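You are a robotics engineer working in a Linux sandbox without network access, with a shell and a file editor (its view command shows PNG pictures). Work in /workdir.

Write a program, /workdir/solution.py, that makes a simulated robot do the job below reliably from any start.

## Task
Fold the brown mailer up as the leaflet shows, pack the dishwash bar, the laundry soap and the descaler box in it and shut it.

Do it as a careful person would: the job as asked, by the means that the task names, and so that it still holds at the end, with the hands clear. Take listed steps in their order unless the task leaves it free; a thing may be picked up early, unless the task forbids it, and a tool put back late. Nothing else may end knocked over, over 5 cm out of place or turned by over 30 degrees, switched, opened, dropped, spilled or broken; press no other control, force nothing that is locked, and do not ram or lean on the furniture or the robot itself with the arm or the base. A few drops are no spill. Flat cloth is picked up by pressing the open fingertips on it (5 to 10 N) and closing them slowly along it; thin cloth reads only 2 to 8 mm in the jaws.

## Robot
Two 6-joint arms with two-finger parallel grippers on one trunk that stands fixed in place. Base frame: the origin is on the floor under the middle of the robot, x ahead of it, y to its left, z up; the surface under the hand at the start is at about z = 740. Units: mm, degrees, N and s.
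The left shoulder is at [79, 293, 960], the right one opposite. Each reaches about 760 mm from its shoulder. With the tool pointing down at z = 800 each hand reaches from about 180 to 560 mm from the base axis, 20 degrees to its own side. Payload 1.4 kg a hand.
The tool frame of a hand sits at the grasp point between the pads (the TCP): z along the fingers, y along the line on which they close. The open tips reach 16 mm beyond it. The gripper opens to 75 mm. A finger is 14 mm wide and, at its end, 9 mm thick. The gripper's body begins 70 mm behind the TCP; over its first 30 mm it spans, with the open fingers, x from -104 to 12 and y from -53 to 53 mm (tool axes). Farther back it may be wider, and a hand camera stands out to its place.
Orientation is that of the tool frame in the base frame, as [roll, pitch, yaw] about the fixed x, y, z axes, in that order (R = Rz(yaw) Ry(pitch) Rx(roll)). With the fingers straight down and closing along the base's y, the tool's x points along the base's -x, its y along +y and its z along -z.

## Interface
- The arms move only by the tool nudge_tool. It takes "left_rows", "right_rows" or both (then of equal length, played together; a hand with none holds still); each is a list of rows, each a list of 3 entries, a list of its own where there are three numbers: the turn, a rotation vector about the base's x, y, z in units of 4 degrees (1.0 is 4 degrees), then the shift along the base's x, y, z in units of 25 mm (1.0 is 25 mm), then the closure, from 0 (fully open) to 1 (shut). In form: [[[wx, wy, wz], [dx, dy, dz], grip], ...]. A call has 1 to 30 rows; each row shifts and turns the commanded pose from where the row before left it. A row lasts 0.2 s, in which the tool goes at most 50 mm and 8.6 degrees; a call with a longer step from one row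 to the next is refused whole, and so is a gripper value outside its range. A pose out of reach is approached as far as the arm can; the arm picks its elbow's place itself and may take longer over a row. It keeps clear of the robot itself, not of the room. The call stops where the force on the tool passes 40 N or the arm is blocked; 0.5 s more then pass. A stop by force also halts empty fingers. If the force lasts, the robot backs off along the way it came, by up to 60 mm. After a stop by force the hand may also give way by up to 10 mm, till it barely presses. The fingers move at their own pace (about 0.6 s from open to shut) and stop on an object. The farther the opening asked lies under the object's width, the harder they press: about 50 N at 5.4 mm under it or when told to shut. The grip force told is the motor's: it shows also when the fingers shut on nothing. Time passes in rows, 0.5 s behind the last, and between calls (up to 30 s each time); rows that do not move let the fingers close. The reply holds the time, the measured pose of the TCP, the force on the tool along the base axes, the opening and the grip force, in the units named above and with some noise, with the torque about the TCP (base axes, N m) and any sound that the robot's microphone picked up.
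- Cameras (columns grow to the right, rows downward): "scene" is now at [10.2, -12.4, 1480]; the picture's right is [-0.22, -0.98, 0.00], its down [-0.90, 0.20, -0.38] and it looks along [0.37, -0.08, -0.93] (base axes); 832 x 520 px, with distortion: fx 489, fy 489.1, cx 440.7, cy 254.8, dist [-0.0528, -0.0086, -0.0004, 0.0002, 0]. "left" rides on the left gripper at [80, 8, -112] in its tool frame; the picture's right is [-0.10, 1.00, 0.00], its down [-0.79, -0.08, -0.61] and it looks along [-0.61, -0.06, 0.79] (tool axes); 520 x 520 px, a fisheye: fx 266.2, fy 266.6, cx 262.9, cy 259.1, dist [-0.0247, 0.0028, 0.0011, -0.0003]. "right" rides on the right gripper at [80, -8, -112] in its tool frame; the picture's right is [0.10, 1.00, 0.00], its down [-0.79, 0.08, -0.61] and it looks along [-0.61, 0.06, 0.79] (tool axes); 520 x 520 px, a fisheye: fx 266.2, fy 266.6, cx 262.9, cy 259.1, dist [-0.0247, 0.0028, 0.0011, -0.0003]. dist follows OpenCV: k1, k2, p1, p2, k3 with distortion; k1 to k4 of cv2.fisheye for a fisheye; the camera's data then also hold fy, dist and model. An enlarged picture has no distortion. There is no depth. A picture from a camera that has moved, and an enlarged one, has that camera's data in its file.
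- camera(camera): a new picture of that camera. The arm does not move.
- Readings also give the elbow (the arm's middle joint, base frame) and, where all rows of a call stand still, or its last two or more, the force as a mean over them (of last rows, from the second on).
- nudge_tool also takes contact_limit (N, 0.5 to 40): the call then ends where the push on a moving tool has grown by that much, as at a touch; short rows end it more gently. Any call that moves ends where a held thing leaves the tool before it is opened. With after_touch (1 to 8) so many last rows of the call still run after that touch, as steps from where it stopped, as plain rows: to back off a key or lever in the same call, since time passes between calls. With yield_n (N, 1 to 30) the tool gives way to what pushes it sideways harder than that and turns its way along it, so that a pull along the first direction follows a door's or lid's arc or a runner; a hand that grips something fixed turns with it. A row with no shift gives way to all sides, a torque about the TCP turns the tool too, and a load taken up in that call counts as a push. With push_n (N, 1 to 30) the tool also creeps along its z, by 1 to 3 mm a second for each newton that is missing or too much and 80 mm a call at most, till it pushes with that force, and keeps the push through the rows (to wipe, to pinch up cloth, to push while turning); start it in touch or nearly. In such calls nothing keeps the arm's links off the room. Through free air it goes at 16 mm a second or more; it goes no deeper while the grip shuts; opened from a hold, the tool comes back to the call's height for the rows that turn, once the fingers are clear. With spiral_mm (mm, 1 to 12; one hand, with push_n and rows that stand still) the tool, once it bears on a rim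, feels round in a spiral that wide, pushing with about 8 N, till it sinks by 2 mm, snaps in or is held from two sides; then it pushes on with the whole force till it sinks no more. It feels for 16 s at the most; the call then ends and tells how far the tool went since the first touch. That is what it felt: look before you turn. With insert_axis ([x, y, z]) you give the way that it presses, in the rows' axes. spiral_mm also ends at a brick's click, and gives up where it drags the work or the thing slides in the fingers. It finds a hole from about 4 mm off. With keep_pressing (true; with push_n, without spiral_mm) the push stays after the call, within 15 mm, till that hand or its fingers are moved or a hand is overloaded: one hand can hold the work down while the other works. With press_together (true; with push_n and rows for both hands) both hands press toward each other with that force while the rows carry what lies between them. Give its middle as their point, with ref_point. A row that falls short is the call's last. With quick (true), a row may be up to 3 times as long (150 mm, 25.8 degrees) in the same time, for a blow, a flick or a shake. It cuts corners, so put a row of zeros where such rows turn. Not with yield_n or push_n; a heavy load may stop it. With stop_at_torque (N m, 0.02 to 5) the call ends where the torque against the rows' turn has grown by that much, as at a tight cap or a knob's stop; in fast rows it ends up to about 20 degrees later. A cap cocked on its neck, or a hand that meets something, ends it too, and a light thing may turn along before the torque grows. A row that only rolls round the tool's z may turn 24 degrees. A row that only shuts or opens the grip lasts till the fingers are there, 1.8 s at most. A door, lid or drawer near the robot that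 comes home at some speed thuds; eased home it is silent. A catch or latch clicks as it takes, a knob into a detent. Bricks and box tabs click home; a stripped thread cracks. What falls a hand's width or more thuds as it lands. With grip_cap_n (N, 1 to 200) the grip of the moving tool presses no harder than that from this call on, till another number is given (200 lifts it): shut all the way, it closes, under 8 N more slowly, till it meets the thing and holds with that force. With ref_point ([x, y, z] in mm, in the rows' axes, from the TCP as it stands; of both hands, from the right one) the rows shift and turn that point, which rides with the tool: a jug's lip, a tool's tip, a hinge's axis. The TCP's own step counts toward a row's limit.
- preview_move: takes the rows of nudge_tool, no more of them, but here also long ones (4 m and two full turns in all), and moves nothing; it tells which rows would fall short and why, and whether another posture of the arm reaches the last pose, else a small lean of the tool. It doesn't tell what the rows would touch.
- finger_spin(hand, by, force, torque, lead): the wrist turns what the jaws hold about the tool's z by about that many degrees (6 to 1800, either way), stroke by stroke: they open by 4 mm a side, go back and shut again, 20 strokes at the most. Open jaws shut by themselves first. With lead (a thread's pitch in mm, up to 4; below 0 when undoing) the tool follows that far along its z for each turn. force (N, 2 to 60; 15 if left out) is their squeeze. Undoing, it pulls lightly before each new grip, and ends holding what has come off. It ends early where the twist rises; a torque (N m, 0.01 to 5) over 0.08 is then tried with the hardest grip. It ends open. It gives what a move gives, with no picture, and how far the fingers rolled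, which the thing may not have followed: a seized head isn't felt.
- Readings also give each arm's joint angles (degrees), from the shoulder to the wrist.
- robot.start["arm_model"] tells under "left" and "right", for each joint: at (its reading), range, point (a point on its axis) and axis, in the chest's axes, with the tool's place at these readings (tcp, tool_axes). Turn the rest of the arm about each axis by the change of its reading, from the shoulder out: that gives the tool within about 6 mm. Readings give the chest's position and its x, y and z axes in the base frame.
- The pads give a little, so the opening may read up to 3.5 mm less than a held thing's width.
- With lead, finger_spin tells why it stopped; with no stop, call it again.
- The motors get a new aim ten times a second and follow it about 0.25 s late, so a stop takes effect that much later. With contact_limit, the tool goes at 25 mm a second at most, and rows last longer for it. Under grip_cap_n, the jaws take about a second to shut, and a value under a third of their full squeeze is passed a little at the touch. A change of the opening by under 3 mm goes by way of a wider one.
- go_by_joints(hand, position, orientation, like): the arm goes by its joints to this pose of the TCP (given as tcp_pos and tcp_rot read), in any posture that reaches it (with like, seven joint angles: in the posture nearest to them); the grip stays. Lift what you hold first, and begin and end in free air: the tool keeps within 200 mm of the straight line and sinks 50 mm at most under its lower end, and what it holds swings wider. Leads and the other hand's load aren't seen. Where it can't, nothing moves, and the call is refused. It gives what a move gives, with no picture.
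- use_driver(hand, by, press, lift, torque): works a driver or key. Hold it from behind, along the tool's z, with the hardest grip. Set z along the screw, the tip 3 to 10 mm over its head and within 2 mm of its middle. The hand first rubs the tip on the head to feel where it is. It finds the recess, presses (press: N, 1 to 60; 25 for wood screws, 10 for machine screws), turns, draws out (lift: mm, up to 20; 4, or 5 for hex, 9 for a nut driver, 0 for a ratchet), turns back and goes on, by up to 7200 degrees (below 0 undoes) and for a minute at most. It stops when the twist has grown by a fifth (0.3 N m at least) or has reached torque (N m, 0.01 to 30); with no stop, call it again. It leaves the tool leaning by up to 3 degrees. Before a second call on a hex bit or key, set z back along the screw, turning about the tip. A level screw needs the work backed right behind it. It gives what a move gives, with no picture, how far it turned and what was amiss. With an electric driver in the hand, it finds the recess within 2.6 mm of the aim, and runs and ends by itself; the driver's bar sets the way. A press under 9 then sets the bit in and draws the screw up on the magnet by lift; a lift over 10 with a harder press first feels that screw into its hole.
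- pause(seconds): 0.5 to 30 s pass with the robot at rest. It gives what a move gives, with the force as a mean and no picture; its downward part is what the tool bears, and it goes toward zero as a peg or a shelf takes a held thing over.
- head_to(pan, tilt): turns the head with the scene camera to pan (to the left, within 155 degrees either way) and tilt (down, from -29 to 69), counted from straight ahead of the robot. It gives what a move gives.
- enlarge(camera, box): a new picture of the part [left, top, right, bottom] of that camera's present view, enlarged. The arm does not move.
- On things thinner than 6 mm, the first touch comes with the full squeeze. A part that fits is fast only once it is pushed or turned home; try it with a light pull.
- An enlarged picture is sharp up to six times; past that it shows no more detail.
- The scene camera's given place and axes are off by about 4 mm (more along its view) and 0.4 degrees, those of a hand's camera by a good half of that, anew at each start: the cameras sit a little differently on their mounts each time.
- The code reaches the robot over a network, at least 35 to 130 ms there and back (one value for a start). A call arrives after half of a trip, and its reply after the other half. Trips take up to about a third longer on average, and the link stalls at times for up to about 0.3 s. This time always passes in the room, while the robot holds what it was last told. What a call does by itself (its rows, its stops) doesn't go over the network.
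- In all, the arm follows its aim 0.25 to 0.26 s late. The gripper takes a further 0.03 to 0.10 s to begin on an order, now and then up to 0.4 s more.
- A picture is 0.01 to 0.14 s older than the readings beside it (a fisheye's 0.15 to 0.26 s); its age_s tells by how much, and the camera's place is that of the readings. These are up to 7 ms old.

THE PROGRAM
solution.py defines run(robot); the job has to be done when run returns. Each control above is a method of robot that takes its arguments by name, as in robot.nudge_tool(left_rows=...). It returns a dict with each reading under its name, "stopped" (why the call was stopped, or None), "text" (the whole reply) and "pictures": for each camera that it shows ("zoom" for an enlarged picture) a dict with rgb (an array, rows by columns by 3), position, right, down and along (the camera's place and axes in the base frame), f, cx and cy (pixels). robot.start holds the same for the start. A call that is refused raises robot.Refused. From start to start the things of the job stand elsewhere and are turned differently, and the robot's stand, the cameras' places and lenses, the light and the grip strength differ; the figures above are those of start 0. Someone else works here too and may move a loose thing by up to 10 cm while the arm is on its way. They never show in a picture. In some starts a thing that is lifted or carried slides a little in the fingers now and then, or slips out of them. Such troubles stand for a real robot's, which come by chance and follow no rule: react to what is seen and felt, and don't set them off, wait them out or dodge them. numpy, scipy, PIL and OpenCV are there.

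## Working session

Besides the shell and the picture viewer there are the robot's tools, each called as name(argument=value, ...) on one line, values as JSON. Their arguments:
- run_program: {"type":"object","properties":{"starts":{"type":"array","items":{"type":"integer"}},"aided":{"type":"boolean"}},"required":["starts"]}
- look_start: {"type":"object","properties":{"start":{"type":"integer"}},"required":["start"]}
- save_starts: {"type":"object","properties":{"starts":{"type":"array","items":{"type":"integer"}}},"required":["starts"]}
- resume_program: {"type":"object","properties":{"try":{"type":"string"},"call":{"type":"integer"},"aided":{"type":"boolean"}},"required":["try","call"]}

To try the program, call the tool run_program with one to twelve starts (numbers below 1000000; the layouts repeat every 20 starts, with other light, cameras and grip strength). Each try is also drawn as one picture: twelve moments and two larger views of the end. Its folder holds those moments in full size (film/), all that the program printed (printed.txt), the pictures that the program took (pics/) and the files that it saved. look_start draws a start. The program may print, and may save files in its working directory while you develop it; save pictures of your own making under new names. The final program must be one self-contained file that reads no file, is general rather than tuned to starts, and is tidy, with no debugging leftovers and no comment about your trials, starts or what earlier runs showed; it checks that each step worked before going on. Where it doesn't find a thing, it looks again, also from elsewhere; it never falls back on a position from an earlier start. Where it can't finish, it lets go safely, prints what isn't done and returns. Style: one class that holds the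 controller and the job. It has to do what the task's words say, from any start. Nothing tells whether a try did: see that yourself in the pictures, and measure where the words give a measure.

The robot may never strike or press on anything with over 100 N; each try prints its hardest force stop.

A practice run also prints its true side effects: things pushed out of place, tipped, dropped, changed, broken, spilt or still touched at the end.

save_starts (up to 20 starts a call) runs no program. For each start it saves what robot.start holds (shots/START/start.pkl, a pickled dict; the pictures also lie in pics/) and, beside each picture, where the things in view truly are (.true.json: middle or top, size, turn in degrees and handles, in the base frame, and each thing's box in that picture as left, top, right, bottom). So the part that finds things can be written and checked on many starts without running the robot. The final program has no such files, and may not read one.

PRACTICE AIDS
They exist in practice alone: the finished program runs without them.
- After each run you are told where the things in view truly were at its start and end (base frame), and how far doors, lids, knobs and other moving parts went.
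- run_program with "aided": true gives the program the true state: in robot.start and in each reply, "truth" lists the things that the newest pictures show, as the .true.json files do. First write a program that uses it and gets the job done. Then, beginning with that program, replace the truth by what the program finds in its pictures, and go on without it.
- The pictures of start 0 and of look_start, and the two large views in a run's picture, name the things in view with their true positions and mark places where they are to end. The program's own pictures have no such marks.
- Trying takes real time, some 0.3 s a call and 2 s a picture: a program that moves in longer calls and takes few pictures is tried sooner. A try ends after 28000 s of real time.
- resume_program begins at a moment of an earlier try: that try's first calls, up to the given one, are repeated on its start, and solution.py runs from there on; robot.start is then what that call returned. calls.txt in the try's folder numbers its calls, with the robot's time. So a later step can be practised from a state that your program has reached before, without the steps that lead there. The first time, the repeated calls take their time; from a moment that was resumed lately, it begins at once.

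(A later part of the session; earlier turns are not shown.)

```bash
cd /workdir && ls && wc -l src/*.py dev/*.py && cat src/a_geom.py
```

```text
build.py
cal.py
cal2.py
dev
dry.py
ed.py
kin.py
lg.py
mont.py
pics
runs
shots
show.sh
solution.py
src
start0
t_find.py
tipcal.py
tmp
tools.py
vis.py
  359 src/a_geom.py
  293 src/b_ctrl.py
  270 src/c_job.py
   64 src/dev.py
  161 dev/base.py
   25 dev/e1.py
   29 dev/e2.py
   24 dev/e3.py
   18 dev/e4.py
   22 dev/e5.py
   11 dev/e6.py
   19 dev/e7.py
   26 dev/lib1.py
   37 dev/lib2.py
   21 dev/x1.py
   26 dev/x10.py
    5 dev/x11.py
    3 dev/x2.py
   26 dev/x3.py
   43 dev/x4.py
   23 dev/x5.py
   14 dev/x6.py
   50 dev/x7.py
   15 dev/x8.py
    6 dev/x9.py
 1590 total
"""Folds a roll-end mailer, packs three products in it and shuts it.

Lengths are in mm and angles in degrees. The mailer's frame has its origin on the table under
the middle of the floor panel, x to the right, y toward the lid and z up.
"""
from collections import namedtuple
from itertools import product

import cv2
import numpy as np
from scipy.ndimage import map_coordinates
from scipy.spatial.transform import Rotation

HANDS = ("left", "right")
SIDE = {"left": -1, "right": 1}
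OTHER = {"left": "right", "right": "left"}
TABLE_Z = 740.0
WORK_PLACE = (345.0, -95.0)                  # x and yaw at which the hands reach the front wall and the sides
TIP = np.array([0.0, 0.0, 16.0])             # end of the fingers in the tool frame
TIP_CORNER = np.array([6.5, 0.0, 14.0])      # the corner of it that the hand's camera sees
JOINTS = [0, 1, 3, 4, 5, 6]                  # the entries of a joint reading that move
STIFFNESS = np.array([340, 400, 400, 14, 14, 13.0])   # of the joints, N m / rad
UP = np.array([0.0, 0.0, 1.0])
# Each product's length and width, the colour channel that rules its pack, and its place across the box.
PRODUCTS = {"descaler box": (70, 50, 0, 58), "dishwash bar": (75, 48, 1, -58), "laundry soap": (80, 45, 2, 0)}
RULING = ((1, 1.9, 1.9), (1.2, 1, 1.55), (1.75, 1.15, 1))   # by how much it exceeds red, green and blue

# A point on a hand's way. Without a grip the fingers keep theirs; the force is what the tips exert.
Way = namedtuple("Way", "tips axes grip force", defaults=(None, None))


def turn(axis, degrees):
    """Rotation matrix about an axis."""
    x, y, z = np.asarray(axis, float) / np.linalg.norm(axis)
    k = np.array([[0, -z, y], [z, 0, -x], [-y, x, 0]])
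    a = np.radians(degrees)
    return np.eye(3) + np.sin(a) * k + (1 - np.cos(a)) * k @ k


def turn_vector(matrix):
    """Rotation vector of a matrix, in degrees."""
    return Rotation.from_matrix(matrix).as_rotvec(degrees=True)


def turn_by(vector):
    return Rotation.from_rotvec(vector, degrees=True).as_matrix()


def heading(degrees):
    a = np.radians(degrees)
    return np.array([np.cos(a), np.sin(a), 0.0])


def attitude(spin=0.0, lean=0.0, toward=90.0):
    """Tool axes: fingers down, the camera toward -y turned by spin, the tips leading by lean."""
    return (turn(heading(toward - 90), lean) @ turn(UP, spin + 90) @ np.diag([-1.0, 1, -1]))


def pad_way(point, axes, facing, opening, force=None):
    """The Way that puts the tip of the pad that faces a direction at a point."""
    across = axes[:, 1] * np.sign(axes[:, 1] @ facing)
    return Way(point + across * opening / 2, axes, 1 - opening / 75, force)


def swing(out, up, degrees):
    """The direction of a flap that is folded so far from out toward up, and that of its motion."""
    cos, sin, _ = heading(degrees)
    return cos * out + sin * up, cos * up - sin * out


def blank_panels():
    """The die cut: name -> (parent, point on the crease, outward direction, outline)."""
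    corner = [(70 + 22 * np.cos(a), 292.5 + 22 * np.sin(a)) for a in np.linspace(0, np.pi / 2, 5)]
    panels = {
        "floor": (None, None, None, [(-108.2, -66.5), (108.2, -66.5), (108.2, 66.5), (-108.2, 66.5)]),
        "front": ("floor", (0, -66.5), (0, -1),
                  [(-105, -66.5), (-105, -128.8), (-11, -128.8), (-7.8, -121), (0, -117.8),
                   (7.8, -121), (11, -128.8), (105, -128.8), (105, -66.5)]),
        "back": ("floor", (0, 66.5), (0, 1), [(-105, 66.5), (105, 66.5), (105, 129.5), (-105, 129.5)]),
        "lid": ("back", (0, 129.5), (0, 1), [(-97, 129.5), (97, 129.5), (97, 258.5), (-97, 258.5)]),
        "tuck": ("lid", (0, 258.5), (0, 1),
                 [(92, 258.5)] + corner + [(-x, y) for x, y in corner[::-1]] + [(-92, 258.5)]),
    }
    ear = [(105, 69.5), (163, 69.5), (167, 73), (167, 110.5), (142, 123.5), (105, 127)]
    wing = [(97, 250), (150, 232), (150, 185), (141, 169), (132, 156), (123, 145), (115, 138),
            (107, 133.5), (97, 131)]
    inner = [(177.8, 63.5), (238.5, 60.5), (238.5, 48), (241.5, 47), (241.5, 22), (238.5, 21)]
    for hand, s in SIDE.items():
        for name, parent, crease, outline in (
                ("back ear", "back", 105, ear),
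                ("front ear", "front", 105, [(x, -y) for x, y in ear]),
                ("wing", "lid", 97, wing),
                ("outer", "floor", 108.2, [(108.2, -67.5), (171.3, -67.5), (171.3, 67.5), (108.2, 67.5)]),
                ("top", f"{hand} outer", 171.3, [(171.3, -63.5), (177.8, -63.5), (177.8, 63.5), (171.3, 63.5)]),
                ("inner", f"{hand} top", 177.8, inner + [(x, -y) for x, y in inner[::-1]])):
            panels[f"{hand} {name}"] = (parent, (s * crease, 0), (s, 0), [(s * x, y) for x, y in outline])
    return panels


def rim_of(outline, step=5.0):
    """An outline as a fine polygon, with sample points on it and their anticlockwise tangents."""
    a = np.c_[np.array(outline, float), np.zeros(len(outline))]
    b = np.roll(a, -1, 0)
    sense = np.sign(np.cross(a, b)[:, 2].sum())
    polygon, points, tangents = [], [], []
    for p, q in zip(a, b):
        length = np.linalg.norm(q - p)
        n = max(1, round(length / step))
        polygon += [p + (q - p) * k / n for k in range(n)]
        if length > 7:
            points += [p + (q - p) * (k + 0.5) / n for k in range(n)]
            tangents += [sense * (q - p) / length] * n
    return np.array(polygon), np.array(points).reshape(-1, 3), np.array(tangents).reshape(-1, 3)


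PANELS = blank_panels()
RIMS = {name: rim_of(panel[3]) for name, panel in PANELS.items()}


def panel_frames(angles):
    """For each panel, the turn and shift from the flat die cut into the mailer's frame."""
    frames = {"floor": (np.eye(3), 1.5 * UP)}
    for name, (parent, crease, out, _) in list(PANELS.items())[1:]:
        fold = turn([out[1], -out[0], 0], angles.get(name, 0.0))
        crease = np.array([*crease, 0.0])
        axes, origin = frames[parent]
        frames[name] = (axes @ fold, origin + axes @ (crease - fold @ crease))
    return frames


def hinge(name, at, angles):
    """A point on a panel's crease, that far along it, the panel's direction when flat, and its inside."""
    parent, crease, out, _ = PANELS[name]
    axes, origin = panel_frames(angles)[parent]
    return axes @ (np.array([*crease, 0.0]) + at * np.abs([out[1], out[0], 0])) + origin, axes @ [*out, 0], axes[:, 2]


def hangs_on(name, ancestor):
    return name is not None and (name == ancestor or hangs_on(PANELS[name][0], ancestor))


def project(view, points):
    """Pixels of points that are given in the base frame."""
    x, y, z = np.moveaxis((np.asarray(points) - view["position"]) @ view["axes"], -1, 0)
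    k = view.get("dist")
    if view.get("model") == "fisheye":
        r = np.hypot(x, y) + 1e-9
        a = np.arctan2(r, z)
        scale = a * (1 + k[0] * a**2 + k[1] * a**4 + k[2] * a**6 + k[3] * a**8) / r
        x, y = x * scale, y * scale
    else:
        x, y = x / z, y / z
        if k is not None:
            r2 = np.minimum(x * x + y * y, 2.0)
            scale = 1 + k[0] * r2 + k[1] * r2**2 + k[4] * r2**3
            x, y = (x * scale + 2 * k[2] * x * y + k[3] * (r2 + 2 * x * x),
                    y * scale + k[2] * (r2 + 2 * y * y) + 2 * k[3] * x * y)
    return np.stack([view["cx"] + view["f"] * x, view["cy"] + view.get("fy", view["f"]) * y], -1)


def rays(view, pixels):
    """Unit directions in the base frame through these pixels."""
    pixels = np.asarray(pixels, float).reshape(-1, 1, 2)
    matrix = np.array([[view["f"], 0, view["cx"]], [0, view.get("fy", view["f"]), view["cy"]], [0, 0, 1]])
    undistort = cv2.fisheye.undistortPoints if view.get("model") == "fisheye" else cv2.undistortPoints
    xy = undistort(pixels, matrix, np.array(view.get("dist", np.zeros(5)), float))[:, 0]
    d = np.c_[xy, np.ones(len(xy))] @ view["axes"].T
    return d / np.linalg.norm(d, axis=1)[:, None]


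def sample(image, pixels):
    return map_coordinates(image, [pixels[..., 1], pixels[..., 0]], order=1, mode="nearest")


def as_view(picture):
    """A picture with its camera's axes as a matrix, its brightness and its brownness."""
    view = {k: v for k, v in picture.items() if v is not None}
    view["position"] = np.array(picture["position"], float)
    view["axes"] = Rotation.from_matrix(
        np.array([picture["right"], picture["down"], picture["along"]], float).T).as_matrix()
    smooth = cv2.GaussianBlur(np.asarray(picture["rgb"], np.float32), (0, 0), 0.7) + 4
    view["light"] = smooth.mean(2)
    view["brown"] = np.log(smooth[..., 0] / smooth[..., 2])
    view["red"] = np.log(smooth[..., 0] / smooth[..., 1])
    return view


def silhouette(view, pose, angles):
    """Points on the mailer's outline as this view would show it.

    Gives their places in the base frame, their outward normals in the picture and their panels.
    """
    mask = np.zeros(view["light"].shape, np.uint8)
    points, tangents, normals, names = [], [], [], []
    for name, (axes, origin) in panel_frames(angles).items():
        axes, origin = pose[0] @ axes, pose[0] @ origin + pose[1]
        polygon, rim, along = RIMS[name]
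        pixels = np.clip(project(view, polygon @ axes.T + origin), -3000, 3000)
        cv2.fillPoly(mask, [np.round(pixels * 8).astype(np.int32)], 1, shift=3)
        points.append(rim @ axes.T + origin)
        tangents.append(along @ axes.T)
        normals.append(np.tile(axes[:, 2], (len(rim), 1)))
        names += [name] * len(rim)
    points, tangents, normals = map(np.vstack, (points, tangents, normals))
    pixels = project(view, points)
    along = project(view, points + tangents) - pixels
    out = np.c_[along[:, 1], -along[:, 0]] / (np.linalg.norm(along, axis=1)[:, None] + 1e-9)

    def sense(direction):
        return np.sign(((project(view, points + direction) - pixels) * out).sum(1))[:, None]

    out = out * sense(np.cross(tangents, normals))
    points = points + 1.5 * normals * sense(normals)
    pixels = project(view, points)
    size = np.array(mask.shape[::-1])
    free = ((pixels > 8) & (pixels < size - 9)).all(1) & (np.linalg.norm(along, axis=1) > 0.2)
    for distance in (3, 6):
        u, v = np.clip(np.round(pixels + out * distance).astype(int), 0, size - 1).T
        free &= mask[v, u] == 0
    return points[free], out[free], np.array(names)[free]


def card_edges(view, pixels, normals, reach):
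    """How far along each normal the card ends, and whether it does so within reach."""
    steps = np.arange(-reach - 4, reach + 4.1, 0.5)
    line = pixels[:, None] + normals[:, None] * steps[None, :, None]
    brown, light = sample(view["brown"], line), sample(view["light"], line)
    total = np.c_[np.zeros(len(line)), np.cumsum(brown, 1)]
    at = np.arange(8, len(steps) - 8)
    drop = (total[:, at] - total[:, at - 6] - total[:, at + 7] + total[:, at + 1]) / 6
    dim = np.minimum(light[:, at - 6], light[:, at + 6])
    bright = np.maximum(light[:, at - 6], light[:, at + 6])
    drop = np.where((dim > 0.4 * bright) & (dim > 28) & (drop < 0.8), drop, 0)
    best = (np.minimum(drop, 0.5) * (1 - 0.3 * np.abs(steps[at]) / reach)).argmax(1)
    row, column = np.arange(len(line))[:, None], at[best][:, None]
    inside = brown[row, column - np.arange(5, 8)].mean(1, keepdims=True)
    outside = brown[row, column + np.arange(5, 8)].mean(1, keepdims=True)
    share = np.clip((brown[row, column + np.arange(-4, 5)] - outside) / np.maximum(inside - outside, 0.05), 0, 1)
    return steps[at[best]] + (share.sum(1) - 4.5) / 2, drop[row[:, 0], best] > 0.13


def fit_outline(view, pose, angles, pivot, spread, loose, reaches):
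    """Fits the mailer's outline to a view.

    The unknowns are a shift and a turn about the pivot, with the prior covariance spread, and
    the creases in loose (name -> standard deviation).
    """
    prior = np.diag(np.r_[np.zeros(6), [1 / s**2 for s in loose.values()]])
    prior[:6, :6] = np.linalg.inv(spread)
    x = np.zeros(len(prior))
    fit = {"found": 0, "share": 0.0}
    for reach in reaches:
        rotation = turn_by(x[3:6])
        now = (rotation @ pose[0], rotation @ (pose[1] - pivot) + pivot + x[:3])
        bent = {**angles, **{name: angles.get(name, 0) + a for name, a in zip(loose, x[6:])}}
        points, normals, names = silhouette(view, now, bent)
        pixels = project(view, points)
        lit = np.minimum(sample(view["light"], pixels + 3 * normals), sample(view["light"], pixels - 3 * normals))
        lit = lit > 0.45 * np.percentile(view["light"], 80)
        if lit.sum() < 12:
            return {"found": 0, "share": 0.0}
        offset, seen = card_edges(view, pixels, normals, reach)
        slope = np.stack([((project(view, points + 0.1 * e) - pixels) * normals).sum(1) * 10 for e in np.eye(3)], 1)
        columns = [slope, np.radians(np.cross(points - pivot - x[:3], slope))]
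        frames = panel_frames(bent)
        for name in loose:
            _, crease, out, _ = PANELS[name]
            axes, origin = now[0] @ frames[name][0], now[0] @ frames[name][1] + now[1]
            sweep = np.cross(axes @ [out[1], -out[0], 0], points - origin - axes @ [*crease, 0])
            moved = np.isin(names, [n for n in PANELS if hangs_on(n, name)])
            columns.append(np.radians((sweep * slope).sum(1) * moved)[:, None])
        jacobian, step = np.hstack(columns), np.zeros(len(x))
        for k in range(1, 7):
            miss = jacobian @ step - offset
            weight = 0.25 * seen / (1 + (miss / max(0.8, reach * 0.62**k))**2)**2
            information = jacobian.T @ (jacobian * weight[:, None]) + prior
            step -= np.linalg.solve(information, jacobian.T @ (weight * miss) + prior @ (x + step))
        x += step
        good = seen & (np.abs(jacobian @ step - offset) < 1.5)
        fit = {"pose": now, "angles": bent, "change": x[:6], "spread": np.linalg.inv(information)[:6, :6],
               "found": int(good.sum()), "share": (good & lit).sum() / lit.sum(),
               "names": names, "good": good, "lit": lit, "pixels": pixels + normals * offset[:, None]}
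    return fit


def search_outline(view, pose, angles, span, twist):
    """The place on the table, within span and twist of a pose, that suits a view best."""
    points, normals, _ = silhouette(view, pose, angles)
    rim = (points - pose[1]) @ pose[0]
    ahead = rays(view, project(view, points) + 8 * normals) - rays(view, project(view, points))
    ahead = ahead / np.linalg.norm(ahead, axis=1)[:, None] @ pose[0]
    keep = slice(None, None, max(1, len(rim) // 120))
    rim, ahead = rim[keep], ahead[keep]
    usable = (view["light"] > 0.3 * np.percentile(view["light"], 80)) & (view["brown"] > 0) & (view["red"] < 0.6)
    brown = cv2.GaussianBlur(np.clip(view["brown"], 0, 1.2), (0, 0), 1.5)
    size = np.array(brown.shape[::-1])

    def at(image, places):
        u, v = np.moveaxis(np.clip(np.round(project(view, places)).astype(int), 0, size - 1), -1, 0)
        return image[v, u]

    best = pose
    for step, margin in ((16, 14), (5, 6)):
        grid = np.arange(-span, span + 1, step)
        shifts = np.array([(x, y, 0) for x in grid for y in grid])[:, None] + best[1]
        trials = []
        for angle in np.arange(-twist, twist + 0.1, step / 4):
            axes = turn(UP, angle) @ best[0]
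            inside, outside = (shifts + (rim + s * margin * ahead) @ axes.T for s in (-1, 1))
            drop = np.clip(at(brown, inside) - at(brown, outside), -0.25, 0.25)
            score = (drop * (at(usable, inside) & at(usable, outside))).mean(1)
            trials.append((score.max(), axes, shifts[score.argmax(), 0]))
        best = max(trials, key=lambda trial: trial[0])[1:]
        span, twist = 15, 5
    return best


def fingertip_pixel(view, place, direction):
    """The pixel of the dark fingertip that is expected at a place, or None."""
    centre = project(view, place)
    along = project(view, place + direction) - centre
    along /= np.linalg.norm(along)
    across = np.array([-along[1], along[0]])
    scale = view["f"] / np.linalg.norm(place - view["position"])
    steps = np.arange(-10, 10, 0.1) * scale
    patch = sample(np.asarray(view["rgb"], np.float32).max(2),
                   centre + steps[:, None, None] * along + steps[None, :, None] * across)
    dark, bright = np.percentile(patch[:15], 8), np.median(patch[-40:])
    count, labels = cv2.connectedComponents((patch < (dark + bright) / 2).astype(np.uint8))
    if count < 2 or bright < 1.8 * dark or not labels[0].any():
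        return None
    finger = labels == np.bincount(labels[0][labels[0] > 0]).argmax()
    end = np.flatnonzero(finger.sum(1) >= 6).max()
    columns = np.nonzero(finger[max(end - 10, 0):end + 1])[1]
    if end > len(steps) - 10 or np.ptp(columns) > 45:
        return None
    return centre + steps[end] * along + steps[columns].mean() * across


def find_product(view, name, centre, span, height=TABLE_Z + 12):
    """A product's middle and the heading of its long side, looked for within span of a place."""
    length, width, channel, _ = PRODUCTS[name]
    steps = np.arange(-span, span + 1.0)
    x, y = np.meshgrid(centre[0] + steps, centre[1] + steps)
    pixels = project(view, np.stack([x, y, np.full_like(x, height)], -1)).astype(np.float32)
    top = cv2.remap(np.asarray(view["rgb"]), pixels[..., 0], pixels[..., 1], cv2.INTER_LINEAR)
    top = cv2.GaussianBlur(top.astype(np.float32), (0, 0), 1.0) + 4
    mask = (top[..., [channel]] >= top * RULING[channel]).all(2).astype(np.uint8)
    mask = cv2.morphologyEx(mask, cv2.MORPH_OPEN, np.ones((3, 3)))
    mask = cv2.morphologyEx(mask, cv2.MORPH_CLOSE, cv2.getStructuringElement(cv2.MORPH_ELLIPSE, (27, 27)))
    best, least = None, 22.0
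    for contour in cv2.findContours(mask, cv2.RETR_EXTERNAL, cv2.CHAIN_APPROX_SIMPLE)[0]:
        (u, v), (a, b), angle = cv2.minAreaRect(contour)
        miss = np.hypot(max(a, b) - length - 2, min(a, b) - width - 2)
        if miss < least and cv2.contourArea(cv2.convexHull(contour)) > 0.8 * a * b:
            best, least = (np.array([centre[0] + u - span, centre[1] + v - span, height]), angle + 90 * (a < b)), miss
    return best
```

```bash
cd /workdir && cat src/b_ctrl.py
```

```text
class MailerPacker:
    """Controller and job.

    One Kalman filter holds the joint offsets of both arms, the scene camera's error and the
    mailer's place. Each hand works in the mailer's frame as its own camera saw that last.
    """

    SLOT = {"left": slice(0, 6), "right": slice(6, 12), "scene": slice(12, 18), "mailer": slice(18, 21)}

    def __init__(self, robot):
        self.robot = robot
        self.reading = robot.start
        self.chest = np.array(robot.start["chest position"], float)
        self.state = np.zeros(21)
        self.covariance = np.diag(np.array([2.0] * 12 + [4, 4, 6, 0.4, 0.4, 0.4] + [50, 50, 20])**2)
        self.angles = {}
        self.aim = {hand: self.read_pose(hand) for hand in HANDS}
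        self.grip = {hand: 0.0 for hand in HANDS}
        self.frame, self.mount, self.pins = {}, {}, {}
        self.tip_shift = {hand: np.zeros(3) for hand in HANDS}
        for hand in HANDS:
            view, (axes, place) = as_view(robot.start["pictures"][hand]), self.aim[hand]
            self.mount[hand] = (axes.T @ view["axes"], axes.T @ (view["position"] - place))

    # Kinematics. A pose is (axes, place); "read" poses are the motors', the others are true.

    def read_pose(self, hand):
        return (Rotation.from_euler("xyz", self.reading[f"{hand}_tcp_rot"], degrees=True).as_matrix(),
                np.array(self.reading[f"{hand}_tcp_pos"], float))

    def forward(self, hand, joints):
        """The tool's pose at these joint angles, and the Jacobian of its tips (per degree)."""
        model = self.robot.start["arm_model"][hand]
        axes, shift, points, directions = np.eye(3), self.chest, [], []
        for index, angle in zip(JOINTS, joints):
            point, axis = np.array(model["point"][index]), model["axis"][index]
            points.append(axes @ point + shift)
            directions.append(axes @ axis)
            rotation = turn(axis, angle - model["at"][index])
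            axes, shift = axes @ rotation, shift + axes @ (point - rotation @ point)
        pose = (axes @ np.array(model["tool_axes"]).T, axes @ model["tcp"] + shift)
        lever = pose[1] + pose[0] @ TIP - np.array(points)
        return pose, np.vstack([np.radians(np.cross(directions, lever)).T, np.array(directions).T])

    def inverse(self, hand, pose, margin=0.0, offsets=0.0):
        """Joint angles for a pose, kept that far inside their ranges, and how far they miss it."""
        low, high = np.array(self.robot.start["arm_model"][hand]["range"], float)[JOINTS].T + offsets
        joints = np.array(self.reading[f"{hand}_joint angles"], float)[JOINTS]
        joints[2] = max(joints[2], 45)
        weight = np.array([1, 1, 1, 3.5, 3.5, 3.5])
        for _ in range(40):
            (axes, place), jacobian = self.forward(hand, joints)
            miss = weight * np.r_[pose[1] + pose[0] @ TIP - place - axes @ TIP, turn_vector(pose[0] @ axes.T)]
            if np.linalg.norm(miss) < 0.03:
                break
            jacobian = jacobian * weight[:, None]
            step = np.linalg.solve(jacobian.T @ jacobian + 0.01 * np.eye(6), jacobian.T @ miss)
            joints = joints + step * min(1, 30 / np.abs(step).max())
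            joints[5] = (joints[5] + 180) % 360 - 180
            joints[:5] = np.clip(joints, low + margin, high - margin)[:5]
        return joints, np.linalg.norm(miss) + max(0, abs(joints[5]) - high[5] + margin)

    def offset_pose(self, hand, pose, sense, force=None):
        """A read pose made true (sense 1), or the aim for a true pose and a force on the tips (-1)."""
        joints, _ = self.inverse(hand, pose)
        (axes, place), jacobian = self.forward(hand, joints)
        joints = joints + sense * self.state[self.SLOT[hand]]
        if force is not None:
            joints += np.degrees(np.degrees(jacobian[:3].T @ force) / 1000 / STIFFNESS)
        (new_axes, new_place), _ = self.forward(hand, joints)
        return Rotation.from_matrix(new_axes @ axes.T @ pose[0]).as_matrix(), pose[1] + new_place - place

    def mailer_pose(self):
        x, y, yaw = self.state[self.SLOT["mailer"]]
        return turn(UP, yaw), np.array([x, y, TABLE_Z])

    def to_base(self, hand, tips, axes):
        """The tool's pose in the base frame for its tips' place and axes in the mailer's frame."""
        frame_axes, origin = self.frame.get(hand) or self.mailer_pose()
        return frame_axes @ axes, frame_axes @ (np.asarray(tips, float) - axes @ TIP) + origin

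    def where(self, hand, pose=None):
        """The place of the fingertips and the tool's axes in the mailer's frame."""
        frame_axes, origin = self.frame.get(hand) or self.mailer_pose()
        axes, place = self.offset_pose(hand, pose or self.read_pose(hand), 1)
        return frame_axes.T @ (place + axes @ TIP - origin), frame_axes.T @ axes

    def aimed(self, hand):
        """Where the fingertips would be in the mailer's frame if nothing held them back."""
        return self.where(hand, self.aim[hand])[0]

    def lag(self, hand):
        return self.where(hand)[0] - self.aimed(hand)

    def reaches(self, hand, tips, axes):
        joints, miss = self.inverse(hand, self.to_base(hand, tips, axes), margin=6, offsets=self.state[self.SLOT[hand]])
        return miss < 0.5 and joints[2] - self.state[self.SLOT[hand]][2] > 36

    def leaning(self, hand, places, axes, along=None):
        """These axes, leant away from the shoulder or along a line as little as it takes to reach all the places."""
        frame_axes, origin = self.frame.get(hand) or self.mailer_pose()
        shoulder = frame_axes.T @ (self.robot.start["arm_model"][hand]["point"][0] + self.chest - origin)
        outward = np.mean(places, 0) - shoulder
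        if along is not None:
            outward = along * np.sign(along @ outward)
        for lean in range(0, 55, 5):
            leant = turn(np.cross(outward, UP), lean) @ axes
            if all(self.reaches(hand, place, leant) for place in places):
                return leant
        raise RuntimeError(f"the {hand} hand does not reach its work")

    # Motion

    def send(self, poses, step=45.0, **options):
        """Plays read poses (hand -> list of (axes, place, grip)) as rows; False if that is stopped."""
        rows = {hand: [] for hand in poses}
        for stage in zip(*poses.values()):
            legs = {}
            for hand, (axes, place, grip) in zip(poses, stage):
                legs[hand] = (turn_vector(axes @ self.aim[hand][0].T), place - self.aim[hand][1], self.grip[hand], grip)
                self.aim[hand], self.grip[hand] = (axes, place), grip
            n = max(max(np.linalg.norm(w) / min(8.0, step / 3), np.linalg.norm(d) / step) for w, d, _, _ in legs.values())
            n = max(1, int(np.ceil(n)))
            for hand, (w, d, old, new) in legs.items():
                rows[hand] += [[(w / 4 / n).tolist(), (d / 25 / n).tolist(), float(old + (new - old) * (k + 1) / n)]
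                               for k in range(n)]
        count = len(next(iter(rows.values())))
        for first in range(0, count, 30):
            self.reading = self.robot.nudge_tool(
                **{f"{hand}_rows": rows[hand][first:first + 30] for hand in rows}, **options)
            if self.reading["stopped"]:
                self.aim = {hand: self.read_pose(hand) for hand in HANDS}
                return False
            short = [hand for hand in rows if f"{hand} hand out of reach" in self.reading["text"]]
            if short:
                self.aim.update({hand: self.read_pose(hand) for hand in short})
                return False
        return True

    def move(self, paths, step=45.0, **options):
        """Moves hands together along paths of Way points in the mailer's frame.

        A hand that pins the card keeps doing so, and leans against the other's push.
        """
        poses = {}
        for hand, path in paths.items():
            self.pins.pop(hand, None)
            poses[hand], pushes, grip = [], [], self.grip[hand]
            for way in (Way(*point) for point in path):
                grip = grip if way.grip is None else way.grip
                pushes.append(np.zeros(3) if way.force is None else self.mailer_pose()[0] @ way.force)
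                poses[hand].append((*self.offset_pose(hand, self.to_base(hand, way.tips, way.axes), -1, pushes[-1]), grip))
        for hand, (pose, force) in self.pins.items():
            poses[hand] = [(*self.offset_pose(hand, pose, 0, -force * UP - push * [0.7, 0.7, 0]), self.grip[hand])
                           for push in pushes]
        return self.send(poses, step, **options)

    def go(self, hand, *path, **options):
        """Moves one hand, and gives the job up if it does not get through."""
        if not self.move({hand: path}, **options):
            raise RuntimeError(f"the {hand} hand was stopped on its way")

    def touch_down(self, hand, place, axes, depth=15.0):
        """Lowers the tips onto the surface expected at a place; gives the height at which they rest."""
        pose = self.to_base(hand, place, axes)
        give = (self.offset_pose(hand, pose, 0, UP)[1] - pose[1])[2]
        step = float(np.clip(14 * give, 1.5, 4.0))
        free = self.reading[f"{hand}_contact_force"][2]
        for aim in np.arange(min(2.5, 5 - 2 * step), -depth, -step):
            self.go(hand, (np.asarray(place) + aim * UP, axes), step=12)
            height = self.where(hand)[0][2]
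            if height > place[2] + aim + 2.2 or self.reading[f"{hand}_contact_force"][2] > free + 6:
                return height
        return place[2]

    def rise(self, hand, height):
        tips, axes = self.where(hand)
        if tips[2] < height - 5:
            tips[2] = height
            self.go(hand, (tips, axes if self.reaches(hand, tips, axes) else self.leaning(hand, [tips], axes)))

    def travel(self, hand, tips, axes, grip=None, height=110):
        """Takes a hand to a place over the work, turning it the way that its joints can."""
        self.rise(hand, height)
        here, end = self.where(hand)[0], np.array([*tips[:2], max(tips[2], height)])
        first, last = (self.inverse(hand, pose)[0] for pose in (self.read_pose(hand), self.to_base(hand, end, axes)))
        frame_axes = (self.frame.get(hand) or self.mailer_pose())[0]
        turned = [(here + f * (end - here), frame_axes.T @ self.forward(hand, first + f * (last - first))[0][0], grip)
                  for f in (0.33, 0.67) if np.abs(last - first).max() > 50]
        self.go(hand, *turned, (end, axes, grip), *([(tips, axes)] if tips[2] < height else []))

    # Sight

    def view_of(self, camera, picture=None):
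        """A picture with its camera's true pose, a pivot, and how the filter's state moves it."""
        view = as_view(picture or self.robot.camera(camera=camera)["pictures"][camera])
        if camera == "scene":
            error = self.state[self.SLOT["scene"]]
            view["position"] = view["position"] + error[:3]
            view["axes"] = turn_by(error[3:]) @ view["axes"]
            view["pivot"], view["jacobian"] = view["position"], np.eye(6)
            return view
        mount_axes, mount_place = self.mount[camera]
        axes = view["axes"] @ mount_axes.T
        view["read"] = (axes, view["position"] - axes @ mount_place)
        axes, place = self.offset_pose(camera, view["read"], 1)
        view["tool"] = (axes, place)
        view["axes"], view["position"] = axes @ mount_axes, place + axes @ (mount_place - self.tip_shift[camera])
        view["pivot"] = place + axes @ TIP
        view["jacobian"] = self.forward(camera, self.inverse(camera, view["read"])[0])[1]
        return view

    def enlarged(self, camera, view, points, border):
        """An enlarged view that takes in these points of the base frame."""
        pixels = project(view, points)
        size = np.array(view["light"].shape[::-1])
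        middle = (pixels.min(0) + pixels.max(0)) / 2
        half = size * min(0.5, ((np.ptp(pixels, axis=0) / 2 + border) / size).max())
        middle = np.clip(middle, half, size - half)
        box = [int(v) for v in (*(middle - half), *(middle + half))]
        return self.robot.enlarge(camera=camera, box=box)["pictures"]["zoom"]

    def absorb(self, camera, view, slack, loose=None):
        """Fits the mailer to a view and updates the filter. Slack is how far it may have slid."""
        pose = self.mailer_pose()
        covariance = self.covariance.copy()
        covariance[self.SLOT["mailer"], self.SLOT["mailer"]] += np.diag([slack, slack, slack / 3])**2
        effect = np.zeros((6, 21))
        effect[:, self.SLOT[camera]] = -view["jacobian"]
        effect[:, self.SLOT["mailer"]] = np.array(
            [[1, 0, 0, 0, 0, 0], [0, 1, 0, 0, 0, 0], [*np.radians(np.cross(UP, view["pivot"] - pose[1])), *UP]]).T
        own = [0.3] * 3 + [0.05] * 3 if camera == "scene" else [1.8] * 3 + [0.35] * 3
        spread = effect @ covariance @ effect.T + np.diag(own)**2
        loose = {**{name: 5.0 for name, angle in self.angles.items() if angle}, **(loose or {})}
        unsure = [name for name in loose if loose[name] >= 10]
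        best = {"found": 0, "share": 0.0}
        for *steps, reaches in product(*[(0, -1.3, 1.3)] * len(unsure), ((12, 8, 5, 3, 3, 3), (36, 26, 18, 12, 8, 5, 3, 3))):
            guess = {name: self.angles.get(name, 0) + step * loose[name] for name, step in zip(unsure, steps)}
            fit = fit_outline(view, pose, {**self.angles, **guess}, view["pivot"], spread, loose, reaches)
            best = max(best, fit, key=lambda f: f["found"] * f["share"])
            if best["share"] > 0.88:
                break
        if best["found"] < 35 or best["share"] < 0.55:
            return None
        gain = covariance @ effect.T @ np.linalg.inv(spread)
        self.state = self.state + gain @ best["change"]
        self.covariance = covariance + gain @ (best["spread"] - spread) @ gain.T
        self.angles = best["angles"]
        self.frame = {}
        if camera != "scene":
            axes, place = self.offset_pose(camera, view["read"], 1)
            rotation = axes @ view["tool"][0].T
            self.frame[camera] = (rotation @ best["pose"][0], rotation @ (best["pose"][1] - view["tool"][1]) + place)
        return best

    def survey(self, span=130, twist=40):
        """Searches the scene camera's picture for the mailer."""
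        view = self.view_of("scene")
        axes, origin = search_outline(view, self.mailer_pose(), self.angles, span, twist)
        before = self.state.copy()
        self.state[self.SLOT["mailer"]] = [*origin[:2], np.degrees(np.arctan2(axes[1, 0], axes[0, 0]))]
        fit = self.absorb("scene", view, 15)
        if fit is None:
            self.state = before
        return view if fit else None

    def look(self, hand, slack=4.0, loose=None):
        """Finds the mailer with a hand's camera, if need be with the scene camera's help."""
        fit = self.absorb(hand, self.view_of(hand), slack, loose)
        if fit is None:
            self.survey()
            fit = self.absorb(hand, self.view_of(hand), 10, loose)
        if fit is None:
            raise RuntimeError("the mailer is not seen as it should be")
        return fit

    def find_fingertips(self, hand, view):
        """Measures where the open fingertips are in the hand's camera; False if they don't show."""
        axes, place = view["tool"]
        corners = [place + axes @ (TIP_CORNER + [0, y, 0]) for y in (-38, 38)]
        close = as_view(self.enlarged(hand, view, corners, 26))
        axes, place = view["read"]
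        pixels = [fingertip_pixel(close, place + axes @ (TIP_CORNER + [0, y, 0]), axes[:, 2]) for y in (-38, 38)]
        if any(pixel is None for pixel in pixels):
            return False
        a, b = rays(close, pixels) @ axes
        middle = (a + b) / np.linalg.norm(a + b)
        shift = self.mount[hand][1] + middle * 38 / np.tan(np.arccos(a @ b) / 2) - TIP_CORNER
        if np.linalg.norm(shift) > 12:
            return False
        self.tip_shift[hand] = shift
        return True
```

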